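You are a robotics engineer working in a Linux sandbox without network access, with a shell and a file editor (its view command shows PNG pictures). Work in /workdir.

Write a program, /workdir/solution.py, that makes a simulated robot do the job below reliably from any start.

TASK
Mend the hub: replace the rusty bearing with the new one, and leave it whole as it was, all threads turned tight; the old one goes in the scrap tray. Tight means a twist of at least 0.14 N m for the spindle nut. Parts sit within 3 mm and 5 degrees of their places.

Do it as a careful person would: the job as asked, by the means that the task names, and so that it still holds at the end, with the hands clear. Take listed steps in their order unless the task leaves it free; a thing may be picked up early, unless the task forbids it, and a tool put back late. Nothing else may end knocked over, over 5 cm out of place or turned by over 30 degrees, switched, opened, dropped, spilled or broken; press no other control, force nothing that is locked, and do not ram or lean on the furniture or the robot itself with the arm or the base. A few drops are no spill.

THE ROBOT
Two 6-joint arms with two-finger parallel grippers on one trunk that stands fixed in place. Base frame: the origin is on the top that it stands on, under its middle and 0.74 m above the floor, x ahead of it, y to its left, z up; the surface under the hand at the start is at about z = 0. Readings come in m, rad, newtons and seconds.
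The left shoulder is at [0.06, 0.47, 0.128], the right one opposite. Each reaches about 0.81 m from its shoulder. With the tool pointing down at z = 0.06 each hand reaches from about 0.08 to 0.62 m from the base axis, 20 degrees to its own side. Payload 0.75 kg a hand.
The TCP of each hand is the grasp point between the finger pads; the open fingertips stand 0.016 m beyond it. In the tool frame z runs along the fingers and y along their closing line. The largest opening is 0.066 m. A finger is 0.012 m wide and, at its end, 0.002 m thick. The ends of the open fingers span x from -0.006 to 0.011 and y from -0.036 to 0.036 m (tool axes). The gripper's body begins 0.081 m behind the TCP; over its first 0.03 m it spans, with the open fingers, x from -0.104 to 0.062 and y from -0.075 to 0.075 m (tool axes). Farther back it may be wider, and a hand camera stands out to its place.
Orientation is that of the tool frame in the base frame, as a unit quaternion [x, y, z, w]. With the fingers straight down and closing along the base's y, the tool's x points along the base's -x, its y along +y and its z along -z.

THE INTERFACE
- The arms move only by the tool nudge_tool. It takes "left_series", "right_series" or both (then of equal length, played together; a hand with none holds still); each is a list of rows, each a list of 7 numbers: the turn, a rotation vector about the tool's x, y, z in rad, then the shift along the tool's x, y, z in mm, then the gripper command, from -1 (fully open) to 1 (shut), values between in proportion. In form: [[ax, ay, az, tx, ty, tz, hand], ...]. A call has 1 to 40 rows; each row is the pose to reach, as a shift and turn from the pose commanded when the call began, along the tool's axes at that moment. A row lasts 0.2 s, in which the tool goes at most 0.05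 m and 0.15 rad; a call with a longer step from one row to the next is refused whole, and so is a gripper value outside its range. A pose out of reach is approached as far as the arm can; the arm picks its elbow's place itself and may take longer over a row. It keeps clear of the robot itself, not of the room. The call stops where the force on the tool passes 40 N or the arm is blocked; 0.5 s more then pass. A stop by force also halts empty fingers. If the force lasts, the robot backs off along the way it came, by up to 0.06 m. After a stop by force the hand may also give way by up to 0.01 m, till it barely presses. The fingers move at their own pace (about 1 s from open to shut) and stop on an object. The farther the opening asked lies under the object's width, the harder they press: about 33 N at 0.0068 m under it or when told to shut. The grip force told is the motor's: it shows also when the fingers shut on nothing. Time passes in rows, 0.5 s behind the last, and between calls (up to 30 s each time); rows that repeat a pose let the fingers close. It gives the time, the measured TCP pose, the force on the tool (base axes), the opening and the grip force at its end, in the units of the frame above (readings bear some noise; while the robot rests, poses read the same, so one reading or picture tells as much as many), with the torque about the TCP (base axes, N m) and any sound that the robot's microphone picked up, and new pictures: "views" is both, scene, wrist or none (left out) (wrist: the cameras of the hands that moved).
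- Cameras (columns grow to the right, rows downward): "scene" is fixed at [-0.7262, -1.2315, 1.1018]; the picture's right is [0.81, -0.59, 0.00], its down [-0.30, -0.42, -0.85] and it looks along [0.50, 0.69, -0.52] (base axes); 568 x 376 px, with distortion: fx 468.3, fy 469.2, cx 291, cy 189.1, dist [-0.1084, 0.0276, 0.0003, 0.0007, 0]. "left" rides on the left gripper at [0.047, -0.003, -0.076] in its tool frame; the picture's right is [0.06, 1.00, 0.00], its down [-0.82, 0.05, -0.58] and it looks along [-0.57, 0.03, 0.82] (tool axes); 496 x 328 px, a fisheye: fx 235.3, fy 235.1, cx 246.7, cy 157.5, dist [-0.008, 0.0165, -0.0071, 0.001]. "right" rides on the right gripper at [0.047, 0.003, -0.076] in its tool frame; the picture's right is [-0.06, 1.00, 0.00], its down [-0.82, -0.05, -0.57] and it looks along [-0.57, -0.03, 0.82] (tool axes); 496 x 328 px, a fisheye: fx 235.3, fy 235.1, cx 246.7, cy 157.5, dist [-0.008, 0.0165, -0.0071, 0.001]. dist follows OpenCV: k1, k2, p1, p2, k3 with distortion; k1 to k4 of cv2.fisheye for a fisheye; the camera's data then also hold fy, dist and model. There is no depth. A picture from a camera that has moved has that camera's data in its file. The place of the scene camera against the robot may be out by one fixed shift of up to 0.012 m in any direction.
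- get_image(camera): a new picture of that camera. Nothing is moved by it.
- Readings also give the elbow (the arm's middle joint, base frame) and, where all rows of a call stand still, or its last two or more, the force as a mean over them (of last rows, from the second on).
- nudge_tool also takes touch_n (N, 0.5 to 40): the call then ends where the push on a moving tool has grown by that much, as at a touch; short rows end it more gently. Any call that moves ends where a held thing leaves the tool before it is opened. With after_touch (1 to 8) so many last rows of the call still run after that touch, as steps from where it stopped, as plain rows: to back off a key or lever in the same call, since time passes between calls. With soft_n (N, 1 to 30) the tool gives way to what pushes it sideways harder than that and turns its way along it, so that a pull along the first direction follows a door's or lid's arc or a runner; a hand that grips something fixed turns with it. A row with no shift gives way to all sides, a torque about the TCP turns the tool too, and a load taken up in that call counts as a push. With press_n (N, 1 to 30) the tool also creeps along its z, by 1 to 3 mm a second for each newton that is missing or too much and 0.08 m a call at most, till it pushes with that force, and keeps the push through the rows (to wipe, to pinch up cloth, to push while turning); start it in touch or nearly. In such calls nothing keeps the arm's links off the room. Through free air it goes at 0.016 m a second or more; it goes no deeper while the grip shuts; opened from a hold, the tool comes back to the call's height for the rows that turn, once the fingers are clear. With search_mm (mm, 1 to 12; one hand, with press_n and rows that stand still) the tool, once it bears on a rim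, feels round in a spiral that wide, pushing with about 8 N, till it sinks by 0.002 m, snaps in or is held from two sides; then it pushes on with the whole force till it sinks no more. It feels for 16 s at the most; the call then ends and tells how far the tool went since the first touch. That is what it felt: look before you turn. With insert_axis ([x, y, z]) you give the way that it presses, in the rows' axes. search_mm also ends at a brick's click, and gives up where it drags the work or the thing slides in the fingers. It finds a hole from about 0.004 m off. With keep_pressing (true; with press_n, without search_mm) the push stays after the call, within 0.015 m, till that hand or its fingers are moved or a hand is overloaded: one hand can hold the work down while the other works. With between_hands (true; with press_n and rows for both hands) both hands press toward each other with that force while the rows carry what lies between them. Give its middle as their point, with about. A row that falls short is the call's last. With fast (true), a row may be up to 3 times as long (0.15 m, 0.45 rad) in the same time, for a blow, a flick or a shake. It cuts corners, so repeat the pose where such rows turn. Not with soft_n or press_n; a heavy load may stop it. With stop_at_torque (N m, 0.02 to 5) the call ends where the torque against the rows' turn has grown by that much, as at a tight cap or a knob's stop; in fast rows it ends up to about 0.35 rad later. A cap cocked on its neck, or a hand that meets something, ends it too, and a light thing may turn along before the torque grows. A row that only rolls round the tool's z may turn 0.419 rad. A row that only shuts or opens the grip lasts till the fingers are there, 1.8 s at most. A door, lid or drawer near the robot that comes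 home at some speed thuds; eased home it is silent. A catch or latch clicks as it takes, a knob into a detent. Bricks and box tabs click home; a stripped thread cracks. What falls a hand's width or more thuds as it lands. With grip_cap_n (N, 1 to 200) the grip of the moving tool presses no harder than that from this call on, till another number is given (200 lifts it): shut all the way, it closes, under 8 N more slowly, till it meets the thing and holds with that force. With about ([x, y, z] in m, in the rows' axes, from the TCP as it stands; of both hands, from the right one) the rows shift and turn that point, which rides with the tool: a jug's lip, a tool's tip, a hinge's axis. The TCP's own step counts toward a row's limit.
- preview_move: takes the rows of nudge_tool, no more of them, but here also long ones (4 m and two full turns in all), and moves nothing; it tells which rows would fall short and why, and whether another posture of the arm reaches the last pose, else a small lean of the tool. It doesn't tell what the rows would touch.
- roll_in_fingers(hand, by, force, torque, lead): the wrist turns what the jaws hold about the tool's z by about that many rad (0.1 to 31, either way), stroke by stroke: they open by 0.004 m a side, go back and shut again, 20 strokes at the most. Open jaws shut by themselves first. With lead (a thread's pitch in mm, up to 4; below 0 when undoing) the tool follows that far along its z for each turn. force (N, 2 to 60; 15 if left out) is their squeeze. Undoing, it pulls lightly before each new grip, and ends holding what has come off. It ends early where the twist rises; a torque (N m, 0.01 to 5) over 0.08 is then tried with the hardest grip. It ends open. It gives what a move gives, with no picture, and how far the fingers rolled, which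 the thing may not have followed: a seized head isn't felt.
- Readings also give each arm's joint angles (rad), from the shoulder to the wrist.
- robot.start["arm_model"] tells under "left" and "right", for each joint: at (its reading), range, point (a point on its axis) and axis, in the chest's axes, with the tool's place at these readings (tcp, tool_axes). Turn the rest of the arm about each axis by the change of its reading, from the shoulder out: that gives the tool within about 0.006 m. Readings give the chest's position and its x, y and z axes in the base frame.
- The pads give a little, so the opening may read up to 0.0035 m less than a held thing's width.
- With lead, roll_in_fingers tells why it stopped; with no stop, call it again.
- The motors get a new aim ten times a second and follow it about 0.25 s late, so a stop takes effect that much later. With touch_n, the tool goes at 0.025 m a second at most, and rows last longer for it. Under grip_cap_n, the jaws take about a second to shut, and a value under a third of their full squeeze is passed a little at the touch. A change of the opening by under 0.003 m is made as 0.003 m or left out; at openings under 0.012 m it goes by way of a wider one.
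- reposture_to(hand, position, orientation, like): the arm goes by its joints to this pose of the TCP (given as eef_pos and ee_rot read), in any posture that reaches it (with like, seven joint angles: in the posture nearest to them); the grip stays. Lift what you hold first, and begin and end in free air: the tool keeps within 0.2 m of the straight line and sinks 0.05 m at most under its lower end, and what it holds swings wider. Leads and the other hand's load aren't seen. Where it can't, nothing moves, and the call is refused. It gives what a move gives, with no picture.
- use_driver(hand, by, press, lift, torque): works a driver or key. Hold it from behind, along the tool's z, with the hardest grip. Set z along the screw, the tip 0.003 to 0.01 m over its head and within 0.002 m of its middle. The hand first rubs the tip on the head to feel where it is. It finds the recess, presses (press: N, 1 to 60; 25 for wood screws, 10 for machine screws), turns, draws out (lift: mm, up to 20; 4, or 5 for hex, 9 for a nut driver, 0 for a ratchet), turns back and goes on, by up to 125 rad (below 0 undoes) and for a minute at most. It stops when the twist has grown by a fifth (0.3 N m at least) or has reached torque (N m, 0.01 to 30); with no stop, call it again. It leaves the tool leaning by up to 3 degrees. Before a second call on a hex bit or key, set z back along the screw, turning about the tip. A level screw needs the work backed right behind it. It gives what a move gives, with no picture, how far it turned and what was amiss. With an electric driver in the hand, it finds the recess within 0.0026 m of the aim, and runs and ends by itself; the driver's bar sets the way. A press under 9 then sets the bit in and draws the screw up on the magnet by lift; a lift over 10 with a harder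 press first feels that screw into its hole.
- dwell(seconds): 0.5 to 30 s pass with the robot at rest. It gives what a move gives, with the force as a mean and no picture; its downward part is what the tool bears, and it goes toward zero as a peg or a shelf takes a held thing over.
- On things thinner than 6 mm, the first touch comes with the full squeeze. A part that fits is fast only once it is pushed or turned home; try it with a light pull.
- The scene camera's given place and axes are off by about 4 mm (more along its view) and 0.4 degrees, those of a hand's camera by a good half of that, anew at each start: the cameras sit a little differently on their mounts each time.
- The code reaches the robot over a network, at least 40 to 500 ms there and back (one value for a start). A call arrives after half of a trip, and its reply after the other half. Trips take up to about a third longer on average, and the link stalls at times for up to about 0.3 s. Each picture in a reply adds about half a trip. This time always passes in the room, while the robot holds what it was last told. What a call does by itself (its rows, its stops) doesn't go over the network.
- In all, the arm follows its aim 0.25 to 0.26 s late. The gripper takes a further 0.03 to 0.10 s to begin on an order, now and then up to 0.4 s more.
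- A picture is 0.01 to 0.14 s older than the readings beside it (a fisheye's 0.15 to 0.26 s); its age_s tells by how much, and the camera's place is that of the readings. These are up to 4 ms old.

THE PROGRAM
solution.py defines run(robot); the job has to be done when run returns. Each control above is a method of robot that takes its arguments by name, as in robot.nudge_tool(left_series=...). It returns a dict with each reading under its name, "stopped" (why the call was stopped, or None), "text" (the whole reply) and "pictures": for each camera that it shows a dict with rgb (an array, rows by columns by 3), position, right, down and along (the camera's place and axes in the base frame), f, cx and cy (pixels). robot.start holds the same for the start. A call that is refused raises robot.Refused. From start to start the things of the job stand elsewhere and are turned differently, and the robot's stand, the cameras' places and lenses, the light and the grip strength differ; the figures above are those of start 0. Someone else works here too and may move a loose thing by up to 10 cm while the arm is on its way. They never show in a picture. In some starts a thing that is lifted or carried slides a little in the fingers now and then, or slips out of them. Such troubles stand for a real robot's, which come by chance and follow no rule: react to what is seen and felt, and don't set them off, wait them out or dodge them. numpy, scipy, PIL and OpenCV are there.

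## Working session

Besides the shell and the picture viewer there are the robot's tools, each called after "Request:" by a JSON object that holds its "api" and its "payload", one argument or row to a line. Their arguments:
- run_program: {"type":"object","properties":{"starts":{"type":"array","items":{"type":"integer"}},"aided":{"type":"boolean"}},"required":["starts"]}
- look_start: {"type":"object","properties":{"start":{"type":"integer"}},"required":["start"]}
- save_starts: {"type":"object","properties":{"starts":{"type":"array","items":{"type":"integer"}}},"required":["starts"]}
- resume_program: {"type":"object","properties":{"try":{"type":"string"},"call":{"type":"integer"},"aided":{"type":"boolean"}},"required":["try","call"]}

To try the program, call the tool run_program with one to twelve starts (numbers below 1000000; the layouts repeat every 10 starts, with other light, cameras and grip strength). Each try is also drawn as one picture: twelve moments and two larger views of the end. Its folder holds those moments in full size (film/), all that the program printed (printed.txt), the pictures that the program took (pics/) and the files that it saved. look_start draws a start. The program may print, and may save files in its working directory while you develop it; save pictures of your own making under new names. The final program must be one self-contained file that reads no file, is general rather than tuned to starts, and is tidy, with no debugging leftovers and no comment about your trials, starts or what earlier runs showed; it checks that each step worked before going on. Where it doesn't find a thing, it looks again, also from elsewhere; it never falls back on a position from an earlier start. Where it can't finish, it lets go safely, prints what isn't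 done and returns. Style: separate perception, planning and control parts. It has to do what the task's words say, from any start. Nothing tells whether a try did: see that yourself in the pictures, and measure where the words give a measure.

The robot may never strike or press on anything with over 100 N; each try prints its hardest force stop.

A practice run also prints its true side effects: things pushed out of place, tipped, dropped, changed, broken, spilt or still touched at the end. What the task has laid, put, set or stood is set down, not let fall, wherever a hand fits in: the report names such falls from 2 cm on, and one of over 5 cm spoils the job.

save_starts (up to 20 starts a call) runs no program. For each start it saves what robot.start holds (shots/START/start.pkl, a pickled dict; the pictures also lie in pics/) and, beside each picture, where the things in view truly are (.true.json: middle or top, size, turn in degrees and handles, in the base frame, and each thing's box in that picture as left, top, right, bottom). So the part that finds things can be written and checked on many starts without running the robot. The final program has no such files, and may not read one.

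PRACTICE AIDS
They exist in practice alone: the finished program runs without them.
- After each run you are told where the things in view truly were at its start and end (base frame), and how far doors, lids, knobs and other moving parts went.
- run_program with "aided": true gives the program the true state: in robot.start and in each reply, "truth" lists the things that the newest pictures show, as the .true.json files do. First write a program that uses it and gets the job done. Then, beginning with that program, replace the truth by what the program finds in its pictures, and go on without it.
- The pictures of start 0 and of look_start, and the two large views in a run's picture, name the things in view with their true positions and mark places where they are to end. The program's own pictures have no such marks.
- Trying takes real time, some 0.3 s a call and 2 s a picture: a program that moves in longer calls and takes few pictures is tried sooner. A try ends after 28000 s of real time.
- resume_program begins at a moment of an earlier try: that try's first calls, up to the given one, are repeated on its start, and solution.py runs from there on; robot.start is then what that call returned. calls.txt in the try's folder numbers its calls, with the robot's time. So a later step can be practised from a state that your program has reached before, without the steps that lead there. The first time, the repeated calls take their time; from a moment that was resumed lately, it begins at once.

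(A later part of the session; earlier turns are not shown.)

```bash
cd /workdir; ls; wc -l src/* dev/*.py; cat src/00_head.py src/10_view.py src/11_hand.py src/12_parts.py
```

```text
dev
pics
runs
shots
solution.py
src
start0
tmp
   101 src/00_head.py
   213 src/10_view.py
    35 src/11_hand.py
    76 src/12_parts.py
   113 src/13_find.py
   138 src/20_plan.py
   265 src/30_arm.py
   570 src/40_job.py
    75 dev/base.py
    10 dev/build.py
    39 dev/camlib.py
    13 dev/e1.py
    19 dev/e10.py
    14 dev/e11.py
    15 dev/e12.py
     8 dev/e13.py
    12 dev/e14.py
    16 dev/e15.py
    18 dev/e16.py
    12 dev/e17.py
    22 dev/e18.py
    17 dev/e19.py
    14 dev/e2.py
    21 dev/e20.py
    18 dev/e21.py
    20 dev/e22.py
    13 dev/e3.py
    17 dev/e4.py
    20 dev/e5.py
    17 dev/e6.py
    17 dev/e7.py
    13 dev/e8.py
    10 dev/e9.py
    25 dev/kin.py
     1 dev/model.py
    18 dev/mont.py
    12 dev/roll.py
    17 dev/s1.py
    15 dev/s2.py
    30 dev/s3.py
    19 dev/s4.py
    97 dev/trace.py
    22 dev/two.py
    70 dev/vlib.py
  2307 total
"""Replace the rusty inner bearing of a trailer hub with two arms.

The file has four parts: geometry, perception, planning and control; the job
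at the end strings them together. Lengths are in metres, angles in radians.
"""
from dataclasses import dataclass, field, replace

import cv2
import numpy as np
from scipy.spatial.transform import Rotation

UP = np.array([0.0, 0.0, 1.0])


# ---------------------------------------------------------------- geometry

def turn(vector):
    """The matrix of a rotation vector."""
    return cv2.Rodrigues(np.array(vector, float))[0]


def turn_vector(matrix):
    """The rotation vector of a matrix."""
    return Rotation.from_matrix(matrix).as_rotvec()


def turn_between(a, b):
    """The shortest rotation that takes unit vector a to unit vector b."""
    axis = np.cross(a, b)
    return turn(axis * np.arctan2(norm(axis), a @ b) / max(norm(axis), 1e-12))


def norm(vector):
    return float(np.linalg.norm(vector))


def unit(vector):
    return vector / norm(vector)


def wrap(angle, period=2 * np.pi):
    return (angle + period / 2) % period - period / 2


def heading(angle):
    return np.array([np.cos(angle), np.sin(angle), 0.0])


def bearing_of(vector):
    return float(np.arctan2(vector[1], vector[0]))


def apart(a, b):
    """The distance of two places, seen from above."""
    return norm((a - b)[:2])


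def at_height(point, z):
    return np.array([point[0], point[1], z])


def hand_axes(yaw, lean=0.0):
    """Fingers down with the camera behind the heading yaw, leaning camera-up by lean."""
    return turn(yaw * UP) @ turn([0.0, np.pi + lean, 0.0])


def hand_yaw(axes):
    return bearing_of(axes[:, 1]) - np.pi / 2


@dataclass
class Pose:
    """Where a thing is: the middle of its foot, its axes, and how well it was seen."""
    place: np.ndarray
    axes: np.ndarray = field(default_factory=lambda: np.eye(3))
    score: float = 0.0

    def apply(self, points):
        return np.asarray(points) @ self.axes.T + self.place

    def along(self, height):
        return self.place + height * self.axes[:, 2]

    def shifted(self, shift):
        return replace(self, place=self.place + shift)

    def carry(self, local):
        """The pose of a thing that is given in this frame."""
        return Pose(self.apply(local.place), self.axes @ local.axes, local.score)

    def local(self, other):
        """The pose of a thing in this frame."""
        return Pose((other.place - self.place) @ self.axes, self.axes.T @ other.axes, other.score)

    @property
    def yaw(self):
        return bearing_of(self.axes[:, 0])

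    @property
    def tilt(self):
        return float(np.arccos(np.clip(self.axes[2, 2], -1, 1)))


# -------------------------------------------------------------- perception

def sample(image, pixels):
    """Bilinear values of an image at an array of (column, row) places."""
    flat = np.asarray(pixels, np.float32).reshape(-1, 2)
    rows = np.resize(flat, (-(-len(flat) // 1024), 1024, 2))
    values = cv2.remap(image, rows, None, cv2.INTER_LINEAR)
    values = values.reshape(rows.shape[0] * 1024, -1)[:len(flat)]
    return values.reshape(np.shape(pixels)[:-1] + image.shape[2:])


def camera_of(picture):
    axes = np.array([picture["right"], picture["down"], picture["along"]], float).T
    return Pose(np.array(picture["position"], float), Rotation.from_matrix(axes).as_matrix())


class View:
    """One picture with its camera, its edges and its colours."""

    def __init__(self, picture, camera=None):
        self.camera = camera or camera_of(picture)
        self.focal = np.array([picture["f"], picture.get("fy", picture["f"])])
        self.middle = np.array([picture["cx"], picture["cy"]])
        self.lens = np.array(picture["dist"], float)
        self.fisheye = picture["model"] == "fisheye"
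        rgb = cv2.GaussianBlur(np.asarray(picture["rgb"], np.float32), (0, 0), 0.8)
        self.bright = rgb.mean(axis=2)
        logs = np.log(cv2.GaussianBlur(rgb, (0, 0), 0.8) + 6)
        self.chroma = logs[..., :2] - logs[..., 1:]
        lit = (rgb.max(axis=2) > 6).astype(np.uint8)
        self.usable = cv2.erode(lit, np.ones((5, 5))).astype(np.float32)
        self.usable[[0, 1, -2, -1]] = self.usable[:, [0, 1, -2, -1]] = 0
        self._find_edges(rgb)

    def _find_edges(self, rgb):
        dx, dy = (cv2.Scharr(rgb, -1, *order) / 32 for order in ((1, 0), (0, 1)))
        xx, xy, yy = ((a * b).mean(axis=2) for a, b in ((dx, dx), (dx, dy), (dy, dy)))
        self.tensor = np.dstack([xx + yy, xx - yy, 2 * xy])
        grain = np.percentile(np.sqrt(xx + yy)[self.usable > 0], 30)
        self.faint = 1.5 * grain + 0.012 * cv2.GaussianBlur(self.bright, (0, 0), 3) + 0.3
        self.edges = self.tensor[..., 1:] / (xx + yy + self.faint ** 2)[..., None]

    def _distort(self, radius):
        k = self.lens if self.fisheye else [*self.lens[:2], 0, 0]
        square = radius * radius
        return 1 + square * (k[0] + square * (k[1] + square * (k[2] + square * k[3])))

    def project(self, points):
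        local = (points - self.camera.place) @ self.camera.axes
        side = np.hypot(local[..., 0], local[..., 1]) + 1e-12
        angle = np.minimum(np.arctan2(side, local[..., 2]), 1.45)
        radius = angle if self.fisheye else np.tan(angle)
        scale = radius * self._distort(radius) / side
        return local[..., :2] * scale[..., None] * self.focal + self.middle

    def rays(self, pixels):
        offset = (np.asarray(pixels, float) - self.middle) / self.focal
        seen = np.linalg.norm(offset, axis=-1, keepdims=True) + 1e-12
        radius = seen
        for _ in range(8):
            radius = seen / self._distort(radius)
        angle = radius if self.fisheye else np.arctan(radius)
        local = np.concatenate([offset / seen * np.sin(angle), np.cos(angle)], axis=-1)
        return local @ self.camera.axes.T

    def on_level(self, pixels, z):
        rays = self.rays(pixels)
        reach = (z - self.camera.place[2]) / np.minimum(rays[..., 2:], -1e-3)
        return self.camera.place + rays * reach

    def hide(self, outline):
        """Leave out the part of the picture that a closed outline in space covers."""
        steps = np.linspace(0, 1, 8, endpoint=False)[:, None, None]
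        dense = outline + steps * (np.roll(outline, -1, axis=0) - outline)
        pixels = np.round(self.project(dense.transpose(1, 0, 2).reshape(-1, 3))).astype(np.int32)
        cv2.fillPoly(self.usable, [pixels], 0)
        cv2.polylines(self.usable, [pixels], True, 0, 4)


@dataclass
class Shape:
    """The edges of a thing as points with tangents, and the tubes that hide them."""
    points: np.ndarray
    tangents: np.ndarray
    tubes: tuple = ()
    period: float = 0.0

    @staticmethod
    def of(*outlines, tubes=(), period=0.0):
        return Shape(*(np.vstack(part) for part in zip(*outlines)), tuple(tubes), period)

    def visible(self, eye):
        """Which edge points an eye sees; tubes are (inner, outer, foot, top) round z."""
        seen = np.ones(len(self.points), bool)
        start, rise = self.points[:, :2], np.maximum(eye[2] - self.points[:, 2], 1e-4)
        slope = (eye[:2] - start) / rise[:, None]
        nearest = -(start * slope).sum(axis=1) / ((slope * slope).sum(axis=1) + 1e-12)
        for inner, outer, foot, top in self.tubes:
            low, high = np.maximum(foot - self.points[:, 2], 0), top - self.points[:, 2]
            low, high = low + 0.0005, high - 0.0002
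            radii = [np.linalg.norm(start + slope * t[:, None], axis=1)
                     for t in (np.clip(nearest, low, high), low, high)]
            seen &= ~((high > low) & (radii[0] < outer) & (np.maximum(*radii[1:]) > inner))
        return seen


def circle(radius, z, middle=(0.0, 0.0), count=None):
    count = count or int(np.clip(2400 * radius, 14, 110))
    angle = np.linspace(0, 2 * np.pi, count, endpoint=False)
    x, y = np.cos(angle), np.sin(angle)
    return (np.column_stack([middle[0] + radius * x, middle[1] + radius * y, np.full(count, z)]),
            np.column_stack([-y, x, np.zeros(count)]))


def line(start, end, count):
    start, end = np.array(start, float), np.array(end, float)
    steps = (np.arange(count)[:, None] + 0.5) / count
    return start + steps * (end - start), np.tile((end - start) / norm(end - start), (count, 1))


def polygon(sides, radius, z, count, phase=0.0):
    corners = [radius * heading(phase + 2 * np.pi * k / sides) + z * UP for k in range(sides + 1)]
    return [line(a, b, count) for a, b in zip(corners, corners[1:])]


def outline_in(view, shape, pose):
    """The visible edge points of a shape: in space, in the picture, and their normals there."""
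    seen = shape.visible((view.camera.place - pose.place) @ pose.axes)
    points = pose.apply(shape.points[seen])
    pixels = view.project(points)
    along = view.project(points + 1e-4 * shape.tangents[seen] @ pose.axes.T) - pixels
    along /= np.linalg.norm(along, axis=1, keepdims=True) + 1e-12
    return points, pixels, np.column_stack([-along[:, 1], along[:, 0]])


def doubled(normals):
    return np.column_stack([normals[:, 0] ** 2 - normals[:, 1] ** 2, 2 * normals[:, 0] * normals[:, 1]])


def match_shifts(view, shape, pose, shifts):
    """How well the shape lies on the picture's edges after each of the shifts."""
    points, _, normals = outline_in(view, shape, pose)
    pixels = view.project(points + shifts[:, None])
    usable = sample(view.usable, pixels)
    agreement = (sample(view.edges, pixels) * doubled(normals)).sum(axis=2)
    return (agreement * usable).sum(axis=1) / (0.7 * usable.sum(axis=1) + 0.3 * len(points) + 1e-9)


def nearest_edges(view, pixels, normals, reach):
    """For each point, the offset of the best edge along its normal, and that edge's weight."""
    offsets = np.arange(-reach - 0.5, reach + 0.75, 0.5)
    tensor = sample(view.tensor, pixels[:, None] + offsets[:, None] * normals[:, None])
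    agreement = (tensor[..., 1:] * doubled(normals)[:, None]).sum(axis=2)
    strength = np.sqrt(np.maximum(agreement, 0))
    before, here, after = strength[:, :-2], strength[:, 1:-1], strength[:, 2:]
    clear = (here ** 2 / (tensor[:, 1:-1, 0] + sample(view.faint, pixels)[:, None] ** 2 + 1e-9))
    merit = clear * (here >= before) * (here > after)
    best = np.argmax(merit * here ** 0.3 * np.exp(-0.7 * (offsets[1:-1] / reach) ** 2), axis=1)
    pick = np.arange(len(pixels)), best
    bend = np.minimum(before[pick] - 2 * here[pick] + after[pick], -1e-6)
    offset = offsets[1:-1][best] + np.clip(0.25 * (before[pick] - after[pick]) / bend, -0.3, 0.3)
    return offset, merit[pick] * (sample(view.usable, pixels) > 0.99)


def refine(view, shape, pose, spread, prior=None):
    """Pull a pose onto the nearest edges; spread is the doubt in its shift and turn."""
    prior = prior or pose
    stiffness = 1 / np.maximum(spread, 1e-7) ** 2
    for reach in (3.0, 2.5, 2.0, 1.5, 1.5, 1.5):
        points, pixels, normals = outline_in(view, shape, pose)
        offset, weight = nearest_edges(view, pixels, normals, reach)
        slopes = np.column_stack([((view.project(points + 1e-5 * axis) - pixels) * normals).sum(axis=1)
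                                  for axis in np.eye(3)]) / 1e-5
        jacobian = np.hstack([slopes, np.cross(points - pose.place, slopes)])
        drift = np.r_[pose.place - prior.place, turn_vector(pose.axes @ prior.axes.T)]
        step = np.zeros(6)
        for _ in range(3):
            trust = 0.5 * weight / (1 + ((offset - jacobian @ step) / (0.35 * reach)) ** 2) ** 2
            step = np.linalg.solve((jacobian.T * trust) @ jacobian + np.diag(stiffness),
                                   jacobian.T @ (trust * offset) - stiffness * drift)
        pose = Pose(pose.place + step[:3], turn(step[3:]) @ pose.axes)
    _, pixels, normals = outline_in(view, shape, pose)
    offset, weight = nearest_edges(view, pixels, normals, 2.0)
    usable = sample(view.usable, pixels) > 0.99
    support = (weight * np.exp(-0.5 * (offset / 0.8) ** 2)).sum()
    return replace(pose, score=float(support / (0.8 * usable.sum() + 0.2 * len(usable) + 1e-9)))


def search(view, shape, guess, radius, depth, count=4):
    """The best rough poses within radius of a guess and within depth of its height."""
    sight = guess.apply(shape.points.mean(axis=0)) - view.camera.place
    pitch = max(1.6 * norm(sight) / view.focal[0], radius / 32)
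    across = np.arange(-np.ceil(radius / pitch), np.ceil(radius / pitch) + 1) * pitch
    grid = np.stack(np.meshgrid(across, across, [0.0]), axis=-1).reshape(len(across), -1, 3)
    size = np.linalg.norm(shape.points[:, :2], axis=1).max()
    rise = min(pitch * abs(sight[2]) / size, 0.006)
    found = []
    for z in np.arange(-np.floor(depth / rise), np.floor(depth / rise) + 1) * rise:
        shifts = grid + sight * z / sight[2]
        scores = match_shifts(view, shape, guess, shifts.reshape(-1, 3)).reshape(grid.shape[:2])
        peaks = scores >= cv2.dilate(scores, np.ones((5, 5)))
        found += zip(scores[peaks], shifts[peaks])
    found.sort(key=lambda entry: -entry[0])
    return [Pose(guess.place + shift, guess.axes, score) for score, shift in found[:count]]


def best_spin(view, shape, pose):
    """The pose turned about its own axis so that studs, flats or corners match best."""
    poses = [replace(pose, axes=pose.axes @ turn(angle * UP))
             for angle in np.arange(-shape.period / 2, shape.period / 2, 0.025)]
    return max(poses, key=lambda spun: match_shifts(view, shape, spun, np.zeros((1, 3)))[0])


FULL_OPENING = 0.066
WRIST_BEHIND = 0.2
FINGER_REACH = 0.016
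FINGER_MIDDLE = 0.0025


def fingertip_shape(opening):
    """The outline of both fingertips in the tool frame."""
    lines = []
    for side in (-1, 1):
        y = side * opening / 2
        lines += [line([0.0076, y, 0.016], [-0.0015, y, 0.016], 8),
                  line([-0.0015, y, 0.014], [-0.0107, y + side * 0.0027, -0.009], 12),
                  line([0.0089, y + side * 0.001, 0.016], [0.0133, y + side * 0.0142, -0.009], 16)]
    return Shape.of(*lines)


def finger_outlines(opening):
    """Closed outlines in the tool frame that cover the fingers in a hand's picture."""
    outline = np.array([[0.008, 0.0, 0.016], [0.017, 0.025, -0.029], [0.024, 0.06, -0.035],
                        [0.0, 0.12, -0.07], [-0.06, 0.008, -0.085], [-0.0107, 0.0027, -0.009],
                        [-0.0015, 0.0, 0.016]]) + [0.0, opening / 2, 0.0]
    return outline, outline * [1, -1, 1]


def calibrate_mount(picture, mount, opening):
    """The camera's true place on the hand, from where it sees the fingertips."""
    view, shape = View(picture, mount), fingertip_shape(opening)
    origin, spread = Pose(np.zeros(3)), np.r_[[0.003] * 3, [0.0] * 3]
    fits = [refine(view, shape, rough, spread, origin)
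            for rough in search(view, shape, origin, 0.008, 0.007)]
    best = max(fits, key=lambda fit: fit.score)
    return Pose(mount.place - best.place, mount.axes, best.score)


@dataclass(frozen=True, eq=False)
class Part:
    """A part of the hub: its look, its size, its seat and how the jaws take it."""
    name: str
    shape: Shape
    radius: float
    height: float
    seat: float
    width: float = 0.0
    grip: float = 0.0


SPINDLE_TOP = 0.124
SPINDLE_TUBES = ((0.0, 0.008, 0.0, 0.120),)
PLATE_HALF = 0.0692
ROUND_FIXTURE = 0.125
STUD_CIRCLE = 0.051


def plate_outlines():
    bolts = [circle(0.0057, 0.0129, (0.0572 * x, 0.0572 * y)) for x in (-1, 1) for y in (-1, 1)]
    return polygon(4, PLATE_HALF * np.sqrt(2), 0.0067, 30, np.pi / 4) + bolts


def stud_outlines():
    return [circle(0.0051, 0.0583, STUD_CIRCLE * heading(k * np.pi / 2)[:2]) for k in range(4)]


def ring(outer, bore, height):
    return circle(outer, height, count=46), circle(bore, height, count=30)


def with_tubes(shape, tubes, seat=0.0):
    """A shape at its seat among other things, whose tubes hide some of it."""
    lowered = tuple((inner, outer, foot - seat, top - seat) for inner, outer, foot, top in tubes)
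    return replace(shape, tubes=shape.tubes + lowered)


BEARING_SHAPE = Shape.of(*ring(0.0188, 0.014, 0.016), circle(0.0229, 0.001),
                         tubes=[(0.014, 0.0185, 0.0, 0.016)])
HUB_TUBES = [(0.0226, 0.026, 0.032, 0.072)]
HUB_RINGS = circle(0.063, 0.032), circle(0.030, 0.032), *ring(0.0265, 0.0226, 0.072)

CAP = Part("cap", Shape.of(circle(0.0255, 0.008), circle(0.0223, 0.0103), circle(0.0178, 0.035),
                           tubes=[(0.0, 0.0215, 0.0, 0.028), (0.0, 0.016, 0.0, 0.0349)]),
           0.0255, 0.035, 0.107, 0.0435, 0.011)
NUT = Part("nut", Shape.of(*polygon(6, 0.0162, 0.0165, 7), *polygon(6, 0.0156, 0.0, 5),
                           circle(0.0096, 0.016, count=28),
                           tubes=[(0.0096, 0.0138, 0.0, 0.0165)], period=np.pi / 3),
           0.0162, 0.016, 0.110, 0.0276, 0.0055)
WASHER = Part("washer", Shape.of(*ring(0.0165, 0.0092, 0.003)), 0.0165, 0.003, 0.106, 0.0305)
OUTER = Part("outer bearing", Shape.of(*ring(0.0191, 0.0105, 0.016)), 0.0191, 0.016, 0.090, 0.0365, 0.007)
HUB = Part("hub", Shape.of(*HUB_RINGS, *stud_outlines(), tubes=HUB_TUBES, period=np.pi / 2),
           0.063, 0.072, 0.040, 0.011, 0.046)
SPACER = Part("spacer", Shape.of(*ring(0.0125, 0.0099, 0.029), circle(0.0124, 0.0, count=36),
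                                 tubes=[(0.0099, 0.0122, 0.0, 0.029)]),
              0.0125, 0.029, 0.061, 0.0234, 0.012)
RUSTY = Part("rusty bearing", BEARING_SHAPE, 0.0229, 0.016, 0.045, 0.0434, 0.0045)
FRESH = Part("new bearing", BEARING_SHAPE, 0.0229, 0.016, 0.045, 0.0434, 0.0045)

FIXTURE_TUBES = [(0.0, 0.022, 0.0, 0.045), *SPINDLE_TUBES]
SPINDLE_TIP = Shape.of(circle(0.008, SPINDLE_TOP, count=24))
BARE_PLATE = Shape.of(*plate_outlines(), tubes=FIXTURE_TUBES, period=np.pi / 2)
FIXTURE = Shape.of(*plate_outlines(), (SPINDLE_TIP.points, SPINDLE_TIP.tangents),
                   tubes=FIXTURE_TUBES, period=np.pi / 2)
PLATE_UNDER_HUB = with_tubes(BARE_PLATE, [(0.0, 0.064, 0.062, 0.072), (0.0, 0.027, 0.0, 0.14)])

TRAY_SIZE = np.array([0.14, 0.11])
TRAY_HEIGHT = 0.028
TRAY_FLOOR = 0.004

CELL = 0.005
GRID = np.stack(np.meshgrid(np.arange(-0.25, 0.55, CELL), np.arange(-0.5, 0.5, CELL), [0.0],
                            indexing="ij"), axis=-1)[:, :, 0]
```

```bash
cd /workdir; cat src/13_find.py src/20_plan.py
```

```text
def fit(view, shape, guess, radius, depth, lean=0.01):
    """The best pose of a shape within radius of a guess and within depth of its height."""
    spread = np.r_[[2 * radius] * 2, max(depth, 0.0005) / 2, lean, lean, 0.2 if shape.period else 0.0]
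    turns = [turn(spin * UP) for spin in np.arange(0, shape.period or 0.1, 0.13)]
    if lean > 0.045:
        turns += [turn(lean * heading(k * np.pi / 3)) @ spun for k in range(6) for spun in turns]
    rough = [pose for spun in turns
             for pose in search(view, shape, replace(guess, axes=guess.axes @ spun), radius, depth, 2)]
    fits = []
    for pose in sorted(rough, key=lambda pose: -pose.score)[:4]:
        prior = Pose(guess.place, turn_between(pose.axes[:, 2], guess.axes[:, 2]) @ pose.axes)
        fits.append(refine(view, shape, pose, spread, prior))
    return max(fits, key=lambda pose: pose.score)


def fit_hub(view, guess, radius, depth, lean=0.03, capped=False):
    """The hub by its rims, or with its cap on by flange and cap; then by its studs as well."""
    rims, tubes = HUB_RINGS, HUB_TUBES
    if capped:
        lift = CAP.seat - HUB.seat
        rims = *HUB_RINGS[:2], (CAP.shape.points + lift * UP, CAP.shape.tangents)
        tubes = [(0.0, 0.026, 0.032, 0.072), (0.0, 0.0215, 0.0, 0.028 + lift)]
    whole = Shape.of(*rims, *stud_outlines(), tubes=tubes, period=np.pi / 2)
    pose = fit(view, Shape.of(*rims, tubes=tubes), guess, radius, depth, lean)
    spread = np.r_[[0.004] * 3, lean, lean, 0.1]
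    return refine(view, whole, refine(view, whole, best_spin(view, whole, pose), spread), spread)


def fit_fixture(view, guess, radius, depth, lean=0.03):
    """The bare fixture: its plate first, then the spindle's tip, which shows how it leans."""
    plate = fit(view, BARE_PLATE, guess, radius, depth, min(lean, 0.04))
    tip = fit(view, SPINDLE_TIP, plate, 0.003 + 0.2 * lean, 0.0)
    leaning = turn_between(plate.axes[:, 2], unit(tip.along(SPINDLE_TOP) - plate.place))
    spread = np.r_[[0.004] * 3, 0.03, 0.03, 0.1]
    return refine(view, FIXTURE, replace(plate, axes=leaning @ plate.axes), spread)


def blobs(mask, least):
    """The cells of each patch of a mask that has some size, the largest first."""
    count, labels, stats, _ = cv2.connectedComponentsWithStats(mask.astype(np.uint8))
    order = sorted(range(1, count), key=lambda k: -stats[k, cv2.CC_STAT_AREA])
    return [np.argwhere(labels == k) for k in order if stats[k, cv2.CC_STAT_AREA] >= least]


def find_capped_hub(view):
    """The hub under the red patch that looks most like it."""
    red = (view.chroma[..., 0] > 0.55) & (view.chroma[..., 1] < 0.4 * view.chroma[..., 0]) & (view.usable > 0)
    best = Pose(np.zeros(3))
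    for cells in blobs(red, 150)[:3]:
        guess = Pose(at_height(view.on_level(cells.mean(axis=0)[::-1], CAP.seat + 0.025), HUB.seat))
        best = max(best, fit_hub(view, guess, 0.02, 0.015, 0.04, capped=True), key=lambda pose: pose.score)
    return best


def tint(view):
    """Each pixel's colour against that of the wooden bench top in this picture."""
    woody = (np.abs(view.chroma - [0.24, 0.33]) < [0.14, 0.16]).all(axis=2) & (view.usable > 0)
    return view.chroma - (np.median(view.chroma[woody], axis=0) if woody.sum() > 500 else [0.24, 0.33])


def find_loose(view, part, allowed):
    """Where a part may stand on the bench top, the likeliest place first."""
    shade = cv2.medianBlur(np.clip(view.bright, 0, 255).astype(np.uint8), 51)
    oddness = np.maximum(np.linalg.norm(tint(view), axis=2) / 0.2,
                         np.abs(np.log((view.bright + 5) / (shade + 5.0))) / 0.5)
    oddness = (np.minimum(oddness, 1) * view.usable).astype(np.float32)
    above = sample(oddness, view.project(GRID + part.height / 2 * UP))
    size = part.radius / CELL
    patch = cv2.GaussianBlur(above, (0, 0), 0.6 * size) - cv2.GaussianBlur(above, (0, 0), 1.8 * size)
    peaks = np.argwhere((patch >= cv2.dilate(patch, np.ones((7, 7)))) & (patch > 0.08) & allowed)
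    peaks = sorted(peaks, key=lambda cell: -patch[tuple(cell)])[:8]
    fits = [fit(view, part.shape, Pose(GRID[tuple(cell)]), 0.012, 0.012) for cell in peaks]
    return sorted(fits, key=lambda pose: -pose.score)


def find_tray(views):
    """The yellow tray's pose, with the share of its area that was seen as its score."""
    seen = yellow = np.zeros(GRID.shape[:2])
    for view in views:
        pixels = view.project(GRID + TRAY_HEIGHT * 0.8 * UP)
        usable, colour = sample(view.usable, pixels) > 0.99, sample(tint(view), pixels)
        seen, yellow = seen + usable, yellow + usable * (colour[..., 1] > 0.35) * (np.abs(colour[..., 0]) < 0.2)
    patches = blobs(closed(yellow > 0.45 * seen + 0.01, 0.01), 0.15 * TRAY_SIZE.prod() / CELL ** 2)
    if not patches:
        return Pose(np.zeros(3))
    middle, size, angle = cv2.minAreaRect(GRID[tuple(patches[0].T)][:, :2].astype(np.float32))
    yaw = np.radians(angle) + (size[0] < size[1]) * np.pi / 2
    return Pose(np.r_[middle, 0.0], turn(yaw * UP), float(np.prod(size) / TRAY_SIZE.prod()))


def free_wood(views, axis):
    """The cells that most views show as bare wood; round the hub, which hides them, one is enough."""
    seen = wood = np.zeros(GRID.shape[:2])
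    for view in views:
        pixels = view.project(GRID)
        usable, colour = sample(view.usable, pixels) > 0.99, sample(tint(view), pixels)
        seen, wood = seen + usable, wood + usable * (np.abs(colour) < [0.12, 0.16]).all(axis=2)
    free = ~closed(wood <= 0.6 * seen * ~cells_round(axis, ROUND_FIXTURE), 0.01)
    for cells in blobs(~free, 1):
        free[tuple(cells.T)] = len(cells) * CELL ** 2 < 0.003
    return free


def closed(mask, radius):
    size = 2 * round(radius / CELL) + 1
    disc = cv2.getStructuringElement(cv2.MORPH_ELLIPSE, (size, size))
    return cv2.morphologyEx(mask.astype(np.uint8), cv2.MORPH_CLOSE, disc) > 0


def cells_round(place, radius):
    return np.linalg.norm((GRID - place)[..., :2], axis=2) < radius


# ---------------------------------------------------------------- planning

TALL = 0.28
STUD_YAW = 1.4
STUD_LEAN = 0.49
STUD_OPENING = 0.024
PAD = np.array([FINGER_MIDDLE, 0.0, 0.007])
HUB_HIGH = SPINDLE_TOP + 0.016
HUB_LOW = 0.07


def hand_points(opening):
    """Points in the tool frame that outline the fingers, their rail, the cameras and the wrist."""
    half = [[FINGER_MIDDLE, opening / 2 + 0.003, FINGER_REACH], [0.062, 0.015, -0.07]]
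    half += [[x * width, opening / 2 + out, z] for x in (-1, 1) for width, out, z in
             ((0.014, 0.015, -0.01), (0.028, 0.028, -0.045))]
    half += [[x, y, -0.075] for x in (-0.03, 0.0, 0.03) for y in (0.025, 0.05, 0.075)]
    half += [[x, y, z] for x, z in ((-0.104, -0.085), (-0.085, -0.085), (-0.06, -0.1), (-0.104, -0.115))
             for y in (0.0, 0.024)]
    half += [[x, 0.035, z] for x in (-0.035, 0.035) for z in (-0.13, -0.17, -0.21)]
    return np.vstack([half, np.array(half) * [1, -1, 1]])


def grasp_over(foot, tips, yaw):
    """The hand with its fingers down round an axis, their tips at some height over its foot."""
    axes = hand_axes(yaw)
    return Pose(foot + (tips + FINGER_REACH) * UP - FINGER_MIDDLE * axes[:, 0], axes)


def leaning(arm, place):
    """The hand leaning out to its own side, where its camera looks straight down."""
    return Pose(np.asarray(place, float), hand_axes(arm.outward * STUD_YAW, STUD_LEAN))


def stud_grasp(arm, hub, angle):
    """The hand on that stud of a hub which lies nearest to a heading, seen from the left hand."""
    angle = angle + wrap(hub.yaw - angle, np.pi / 2)
    stud = hub.place + arm.outward * STUD_CIRCLE * heading(angle) + HUB.grip * UP
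    return leaning(arm, stud - leaning(arm, stud).axes @ PAD)


def tray_cells(tray, margin=0.0):
    return (np.abs((GRID - tray.place) @ tray.axes)[..., :2] < TRAY_SIZE / 2 + margin).all(axis=2)


def distance_to(cells):
    return CELL * cv2.distanceTransform((~cells).astype(np.uint8), cv2.DIST_L2, 5)


def shortfall(value, wanted):
    return np.maximum(wanted - value, 0.0)


@dataclass
class HubPlan:
    """Where the hub waits, the heading of the stud that the left hand takes, and how awkward that is."""
    spot: np.ndarray
    angle: float
    cost: float


class Planner:
    """Finds room on the bench for parts and hands. Posts are (place, radius, height)."""

    LEVELS = np.array([0.001, 0.015, 0.04, 0.08, 0.105, 0.15, TALL + 0.005])

    def __init__(self, free, axis, tray, posts):
        low = cells_round(axis, ROUND_FIXTURE) | tray_cells(tray, 0.03)
        heights = np.where(free, 0.0, np.where(low, 0.013, TALL))
        heights[tray_cells(tray)] = TRAY_HEIGHT
        for place, radius, height in [(np.zeros(3), 0.04, 2 * TALL), (axis, 0.012, SPINDLE_TOP), *posts]:
            heights = np.maximum(heights, height * cells_round(place, radius))
        self.axis = axis
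        self.distances = np.array([distance_to(heights >= level) - distance_to(heights < level)
                                   for level in self.LEVELS])
        self.spots = GRID[::2, ::2][self.distances[0, ::2, ::2] > 0.025]

    def room(self, points):
        """How far each point is from the nearest thing that stands higher than it."""
        cells = np.round((points - GRID[0, 0])[..., :2] / CELL).astype(int)
        cells = np.clip(cells, 0, np.array(GRID.shape[:2]) - 1)
        level = np.maximum(np.searchsorted(self.LEVELS, points[..., 2] - 0.005) - 1, 0)
        return self.distances[level, cells[..., 0], cells[..., 1]]

    def hand_room(self, pose, opening, shifts=np.zeros((1, 3))):
        return self.room(pose.apply(hand_points(opening)) + shifts[:, None]).min(axis=1)

    def best_yaw(self, arm, foot, tips, opening, flats=None):
        """The hand's yaw with the most room round a place; on a nut, one that meets its flats."""
        facing = arm.chain.facing(foot)
        yaws = facing + np.radians(np.arange(-135, 136, 15))
        if flats is not None:
            yaws = yaws + wrap(flats - np.pi / 2 - yaws, np.pi / 3)
        return min(yaws, key=lambda yaw: 0.003 * abs(yaw - facing)
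                   + shortfall(self.hand_room(grasp_over(foot, tips, yaw), opening)[0], 0.035))

    def detour(self, arm, start, end):
        """A pose halfway between two others, set aside if the hand needs room on the way."""
        middle = arm.chain.between(start, end, 2)[0]
        across = heading(bearing_of(end.place - start.place) + np.pi / 2)

        def cost(aside):
            via = middle.shifted(aside * across)
            way = arm.chain.between(start, via, 5) + arm.chain.between(via, end, 5)
            room = [self.hand_room(pose, FULL_OPENING)[0] for pose in way]
            return shortfall(np.array(room), 0.03).sum() + 0.05 * abs(aside)

        return middle.shifted(min((0.0, 0.03, -0.03, 0.06, -0.06), key=cost) * across)

    def parking(self, arm, part):
        """A free spot near the spindle where this arm can set a small part down."""
        hands = [grasp_over(np.zeros(3), part.grip, yaw) for yaw in np.arange(-np.pi, np.pi, np.pi / 6)]
        room = np.max([self.hand_room(hand, FULL_OPENING, self.spots) for hand in hands], axis=0)
        out = np.linalg.norm((self.spots - arm.chain.shoulder)[:, :2], axis=1)
        lacks = (2 * shortfall(self.room(self.spots), part.radius + 0.03) + shortfall(room, 0.03)
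                 + shortfall(out, 0.2) + shortfall(-out, -0.47))
        return self.spots[np.argmin(10 * lacks + np.linalg.norm(self.spots - self.axis, axis=1))]

    def hub_parking(self, arms, hub):
        """A free spot that both hands reach with the hub."""
        choices = []
        for angle in np.arange(-4, 5) * np.pi / 2 + hub.yaw:
            if abs(angle - np.pi / 2) > 1.0:
                continue
            lacks = (shortfall(self.room(self.spots), 0.055)
                     + shortfall(self.room(self.spots + 0.022 * UP), HUB.radius + 0.02))
            strain = np.zeros(len(self.spots))
            for arm in arms:
                hand = stud_grasp(arm, replace(hub, place=np.zeros(3)), angle)
                wrist = hand.along(-WRIST_BEHIND) + HUB_LOW * UP
                reach = np.linalg.norm(self.spots + wrist - arm.chain.shoulder, axis=1)
                lacks += shortfall(self.hand_room(hand, STUD_OPENING, self.spots), 0.02) + shortfall(-reach, -0.57)
                strain = np.maximum(strain, reach)
            cost = 30 * lacks + strain + np.linalg.norm(self.spots - self.axis, axis=1)
            choices.append(HubPlan(self.spots[cost.argmin()], angle, cost.min()))
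        return min(choices, key=lambda plan: plan.cost)
```

```bash
cd /workdir; cat src/30_arm.py
```

```text
# ----------------------------------------------------------------- control

JOINTS = [0, 1, 3, 4, 5, 6]


class Trouble(Exception):
    """A step did not work."""


def leans(hand):
    return bool(hand.axes[2, 2] > -0.96)


class Chain:
    """The kinematics of one arm."""

    def __init__(self, model, chest):
        self.zero = np.array(model["at"])[JOINTS]
        self.points = chest.apply(np.array(model["point"])[JOINTS])
        axes = np.array(model["axis"])[JOINTS] @ chest.axes.T
        self.axes = axes / np.linalg.norm(axes, axis=1, keepdims=True)
        self.tool = chest.carry(Pose(np.array(model["tcp"]),
                                     Rotation.from_matrix(np.transpose(model["tool_axes"])).as_matrix()))
        self.shoulder = self.points[1]

    def forward(self, angles):
        """The tool's pose and its Jacobian."""
        link, points, axes = Pose(np.zeros(3)), [], []
        for point, axis, angle in zip(self.points, self.axes, angles - self.zero):
            points.append(link.apply(point))
            axes.append(link.axes @ axis)
            spin = turn(axis * angle)
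            link = link.carry(Pose(point - spin @ point, spin))
        tool = link.carry(self.tool)
        return tool, np.vstack([np.cross(axes, tool.place - points).T, np.transpose(axes)])

    def inverse(self, pose, angles):
        for _ in range(40):
            tool, jacobian = self.forward(angles)
            error = np.r_[pose.place - tool.place, turn_vector(pose.axes @ tool.axes.T)]
            if norm(error) < 1e-6:
                break
            step = np.linalg.solve(jacobian.T @ jacobian + 1e-6 * np.eye(6), jacobian.T @ error)
            angles = angles + step * min(1.0, 0.3 / np.abs(step).max())
        return angles

    def facing(self, place):
        """The heading from the shoulder to a place: there the wrist is at mid roll."""
        return bearing_of(place - self.shoulder)

    def unwound(self, pose):
        facing = self.facing(pose.along(-WRIST_BEHIND))
        return facing + wrap(hand_yaw(pose.axes) - facing)

    def rows_needed(self, start, end, step):
        spin = self.unwound(end) - self.unwound(start)
        lean = norm(turn_vector(end.axes @ (turn(spin * UP) @ start.axes).T))
        return int(np.ceil(max(norm(end.place - start.place) / step, np.hypot(spin, lean) / 0.11, 1)))

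    def between(self, start, end, count):
        """Poses on the straight way from start to end, the wrist rolling within its range."""
        spin = self.unwound(end) - self.unwound(start)
        lean = turn_vector(turn(-spin * UP) @ end.axes @ start.axes.T)
        return [Pose(start.place + t * (end.place - start.place), turn(t * spin * UP) @ turn(t * lean) @ start.axes)
                for t in np.arange(1, count + 1) / count]


class Arm:
    """One arm. Its joints stick within a band round their command, which it leads them by."""

    def __init__(self, robot, side):
        self.robot, self.side = robot, side
        self.outward = 1 if side == "left" else -1
        start = robot.start
        self.chain = Chain(start["arm_model"][side],
                           Pose(np.array(start["chest position"]), np.transpose(start["chest axes"])))
        self.errors = {}
        self.edge = np.full(6, 0.5)
        self.jaw = -1.0
        self.read(start)
        self.anchor()
        picture = start["pictures"][side]
        self.mount = calibrate_mount(picture, self.reading.local(camera_of(picture)), self.opening)

    def read(self, reply):
        self.reply = reply
        self.reading = Pose(np.array(reply[self.side + "_eef_pos"], float),
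                            Rotation.from_quat(reply[self.side + "_ee_rot"]).as_matrix())
        angles = np.array(reply[self.side + "_joint angles"], float)[JOINTS]
        self.angles = self.chain.inverse(self.reading, angles)
        self.opening = reply[self.side + "_gripper_width"]
        self.force = np.array(reply[self.side + "_contact_force"], float)
        self.torque = np.array(reply[self.side + "_torque"], float)

    def _error(self, pose):
        """What puts a reading right, as learnt with the hand upright or leaning like this."""
        tilt, shift = self.errors.get(leans(pose), self.errors.get(not leans(pose), np.zeros((2, 3))))
        return turn(turn(self.chain.facing(pose.place) * UP) @ tilt), shift

    @property
    def pose(self):
        """Where the hand truly is, as far as that is known."""
        tilt, shift = self._error(self.reading)
        return Pose(self.reading.place + shift, tilt @ self.reading.axes)

    def levelled(self, upright):
        """Where an upright thing stands that the camera saw leaning."""
        fix = turn_between(upright.axes[:, 2], UP)
        return Pose(self.pose.place + fix @ (upright.place - self.pose.place), fix @ upright.axes, upright.score)

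    def calibrate(self, upright, place):
        """Learn the hand's errors from how its camera saw an upright thing at a known place."""
        tilt, shift = self._error(self.reading)
        tilt = turn_vector(turn_between(upright.axes[:, 2], UP) @ tilt)
        shift = shift + place - self.levelled(upright).place
        self.errors[leans(self.reading)] = turn(-self.chain.facing(self.reading.place) * UP) @ tilt, shift
        self.anchor()

    def _led(self, angles):
        """The command that holds the joints at these angles, each at its edge of the band."""
        reach = apart(self.chain.forward(angles)[0].along(-WRIST_BEHIND), self.chain.shoulder)
        width = np.array([2, 8 + 66 * reach, 11, 2.5, 6, 2]) * 1e-3
        middle = np.array([0, -3 - 42 * reach, 3, 8, -4, 0]) * 1e-3
        return self.chain.forward(angles + middle + (self.edge - 0.5) * width)[0]

    def anchor(self):
        """Take the hand to stand free where it is read."""
        self.planned = self.angles
        self.command = self._led(self.angles)
        self.aim = self.pose

    def ends_of_way(self, goal):
        """The planned pose and the goal, both as they would be read."""
        self.aim = goal
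        tilt, shift = self._error(goal)
        return self.chain.forward(self.planned)[0], Pose(goal.place - shift, tilt.T @ goal.axes)

    def commands_along(self, poses):
        commands, angles = [], self.planned
        for pose in poses:
            angles = self.chain.inverse(pose, angles)
            moving = np.abs(angles - self.planned) > 0.0012
            self.edge = np.where(moving, angles > self.planned, self.edge)
            self.planned = np.where(moving, angles, self.planned)
            commands.append(self._led(self.planned))
        return commands

    def rows_for(self, commands):
        steps = [self.command.local(command) for command in commands]
        self.command = commands[-1]
        return [[*turn_vector(step.axes).tolist(), *(1000 * step.place).tolist(), self.jaw] for step in steps]

    def call(self, rows, **options):
        self.read(self.robot.nudge_tool(**{self.side + "_series": rows}, **options))
        if self.reply["stopped"]:
            self.edge = np.full(6, 0.5)
            self.anchor()
        return not self.reply["stopped"]

    def lead(self, goal, step=0.03):
        """Carry the command on to a goal, whether or not the hand has followed so far."""
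        return lead_together({self: goal}, step)

    def move(self, goal, step=0.03):
        self.anchor()
        if not self.lead(goal, step):
            raise Trouble(f"the {self.side} arm was stopped on its way: {self.reply['stopped']}")

    def settle(self, goal, within=0.0008, step=0.03):
        """Move till the hand is read at the goal. Stuck joints slip in jumps, so each new try has a run-up."""
        self.move(goal, step)
        for _ in range(4):
            off = goal.local(self.pose)
            if norm(off.place * [1, 1, 0.5]) < within and norm(turn_vector(off.axes)) < 12 * within:
                break
            self.anchor()
            commands, nearer = [], self.chain.between(self.pose, goal, 4)[2 if norm(off.place) < 0.003 else 3]
            for pose in (nearer.shifted(0.012 * UP), nearer):
                commands += self.commands_along(self.chain.between(*self.ends_of_way(pose), 3))
                commands.append(commands[-1])
            if not play({self: commands[:-1]}):
                raise Trouble(f"the {self.side} arm was stopped: {self.reply['stopped']}")

    def ease(self):
        """Take the strain off a hand that bears on something."""
        ease_together([self])

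    def set_jaws(self, opening):
        self.jaw = float(np.clip(1 - 2 * opening / FULL_OPENING, -1, 1))

    def jaws(self, opening):
        self.set_jaws(opening)
        self.call([[0.0] * 6 + [self.jaw]] * 2)

    def lower(self, z, step=0.004):
        """Go straight down to a height; True if the hand comes to bear on something before."""
        return lower_together([self], self.aim.place[2] - z, step)

    def roll(self, angle, pace=0.4, **options):
        """Turn the wrist alone, anticlockwise from above; False if it was stopped."""
        steps = int(np.ceil(abs(angle) / pace))
        for first in range(0, steps, 36):
            count = min(steps - first, 36)
            rows = [[0.0, 0.0, -angle * min(k, count) / steps, 0.0, 0.0, 0.0, self.jaw] for k in range(1, count + 3)]
            if not self.call(rows, **options):
                return False
        self.edge[5] = angle > 0
        self.anchor()
        return True

    def look(self):
        picture = self.robot.get_image(camera=self.side)["pictures"][self.side]
        view = View(picture, self.pose.carry(self.mount))
        for outline in finger_outlines(self.opening):
            view.hide(self.pose.apply(outline))
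        return view


def play(commands):
    """Send equally long lists of commands to the arms; False if they were stopped."""
    arms = list(commands)
    for first in range(0, len(commands[arms[0]]), 38):
        series = {}
        for arm in arms:
            rows = arm.rows_for(commands[arm][first:first + 38])
            series[arm.side + "_series"] = rows + rows[-1:] * 2
        reply = arms[0].robot.nudge_tool(**series)
        for arm in arms:
            arm.read(reply)
            if reply["stopped"]:
                arm.edge = np.full(6, 0.5)
                arm.anchor()
        if reply["stopped"]:
            return False
    return True


def lead_together(goals, step):
    ways = {arm: arm.ends_of_way(goal) for arm, goal in goals.items()}
    count = max(arm.chain.rows_needed(*ends, step) for arm, ends in ways.items())
    return play({arm: arm.commands_along(arm.chain.between(*ends, count)) for arm, ends in ways.items()})


def ease_together(arms):
    commands = {}
    for arm in arms:
        arm.edge, arm.planned, arm.aim = np.full(6, 0.5), arm.angles, arm.pose
        commands[arm] = arm.chain.between(arm.command, arm._led(arm.angles), 4)
    play(commands)


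def lower_together(arms, depth, step):
    """Go down by a depth in steps; True as soon as the hands lag and the force has grown."""
    least_lag = least_force = np.inf
    for _ in range(int(np.ceil(depth / step))):
        if not lead_together({arm: arm.aim.shifted(-step * UP) for arm in arms}, 0.003):
            return True
        lag = np.mean([arm.pose.place[2] - arm.aim.place[2] for arm in arms])
        force = np.mean([arm.force[2] for arm in arms])
        if force - least_force > 3.5 and lag - least_lag > 0.003 or force > max(least_force + 5.5, 11.5):
            return True
        least_lag, least_force = min(least_lag + 0.0004, lag), min(least_force + 0.5, force)
    return False
```

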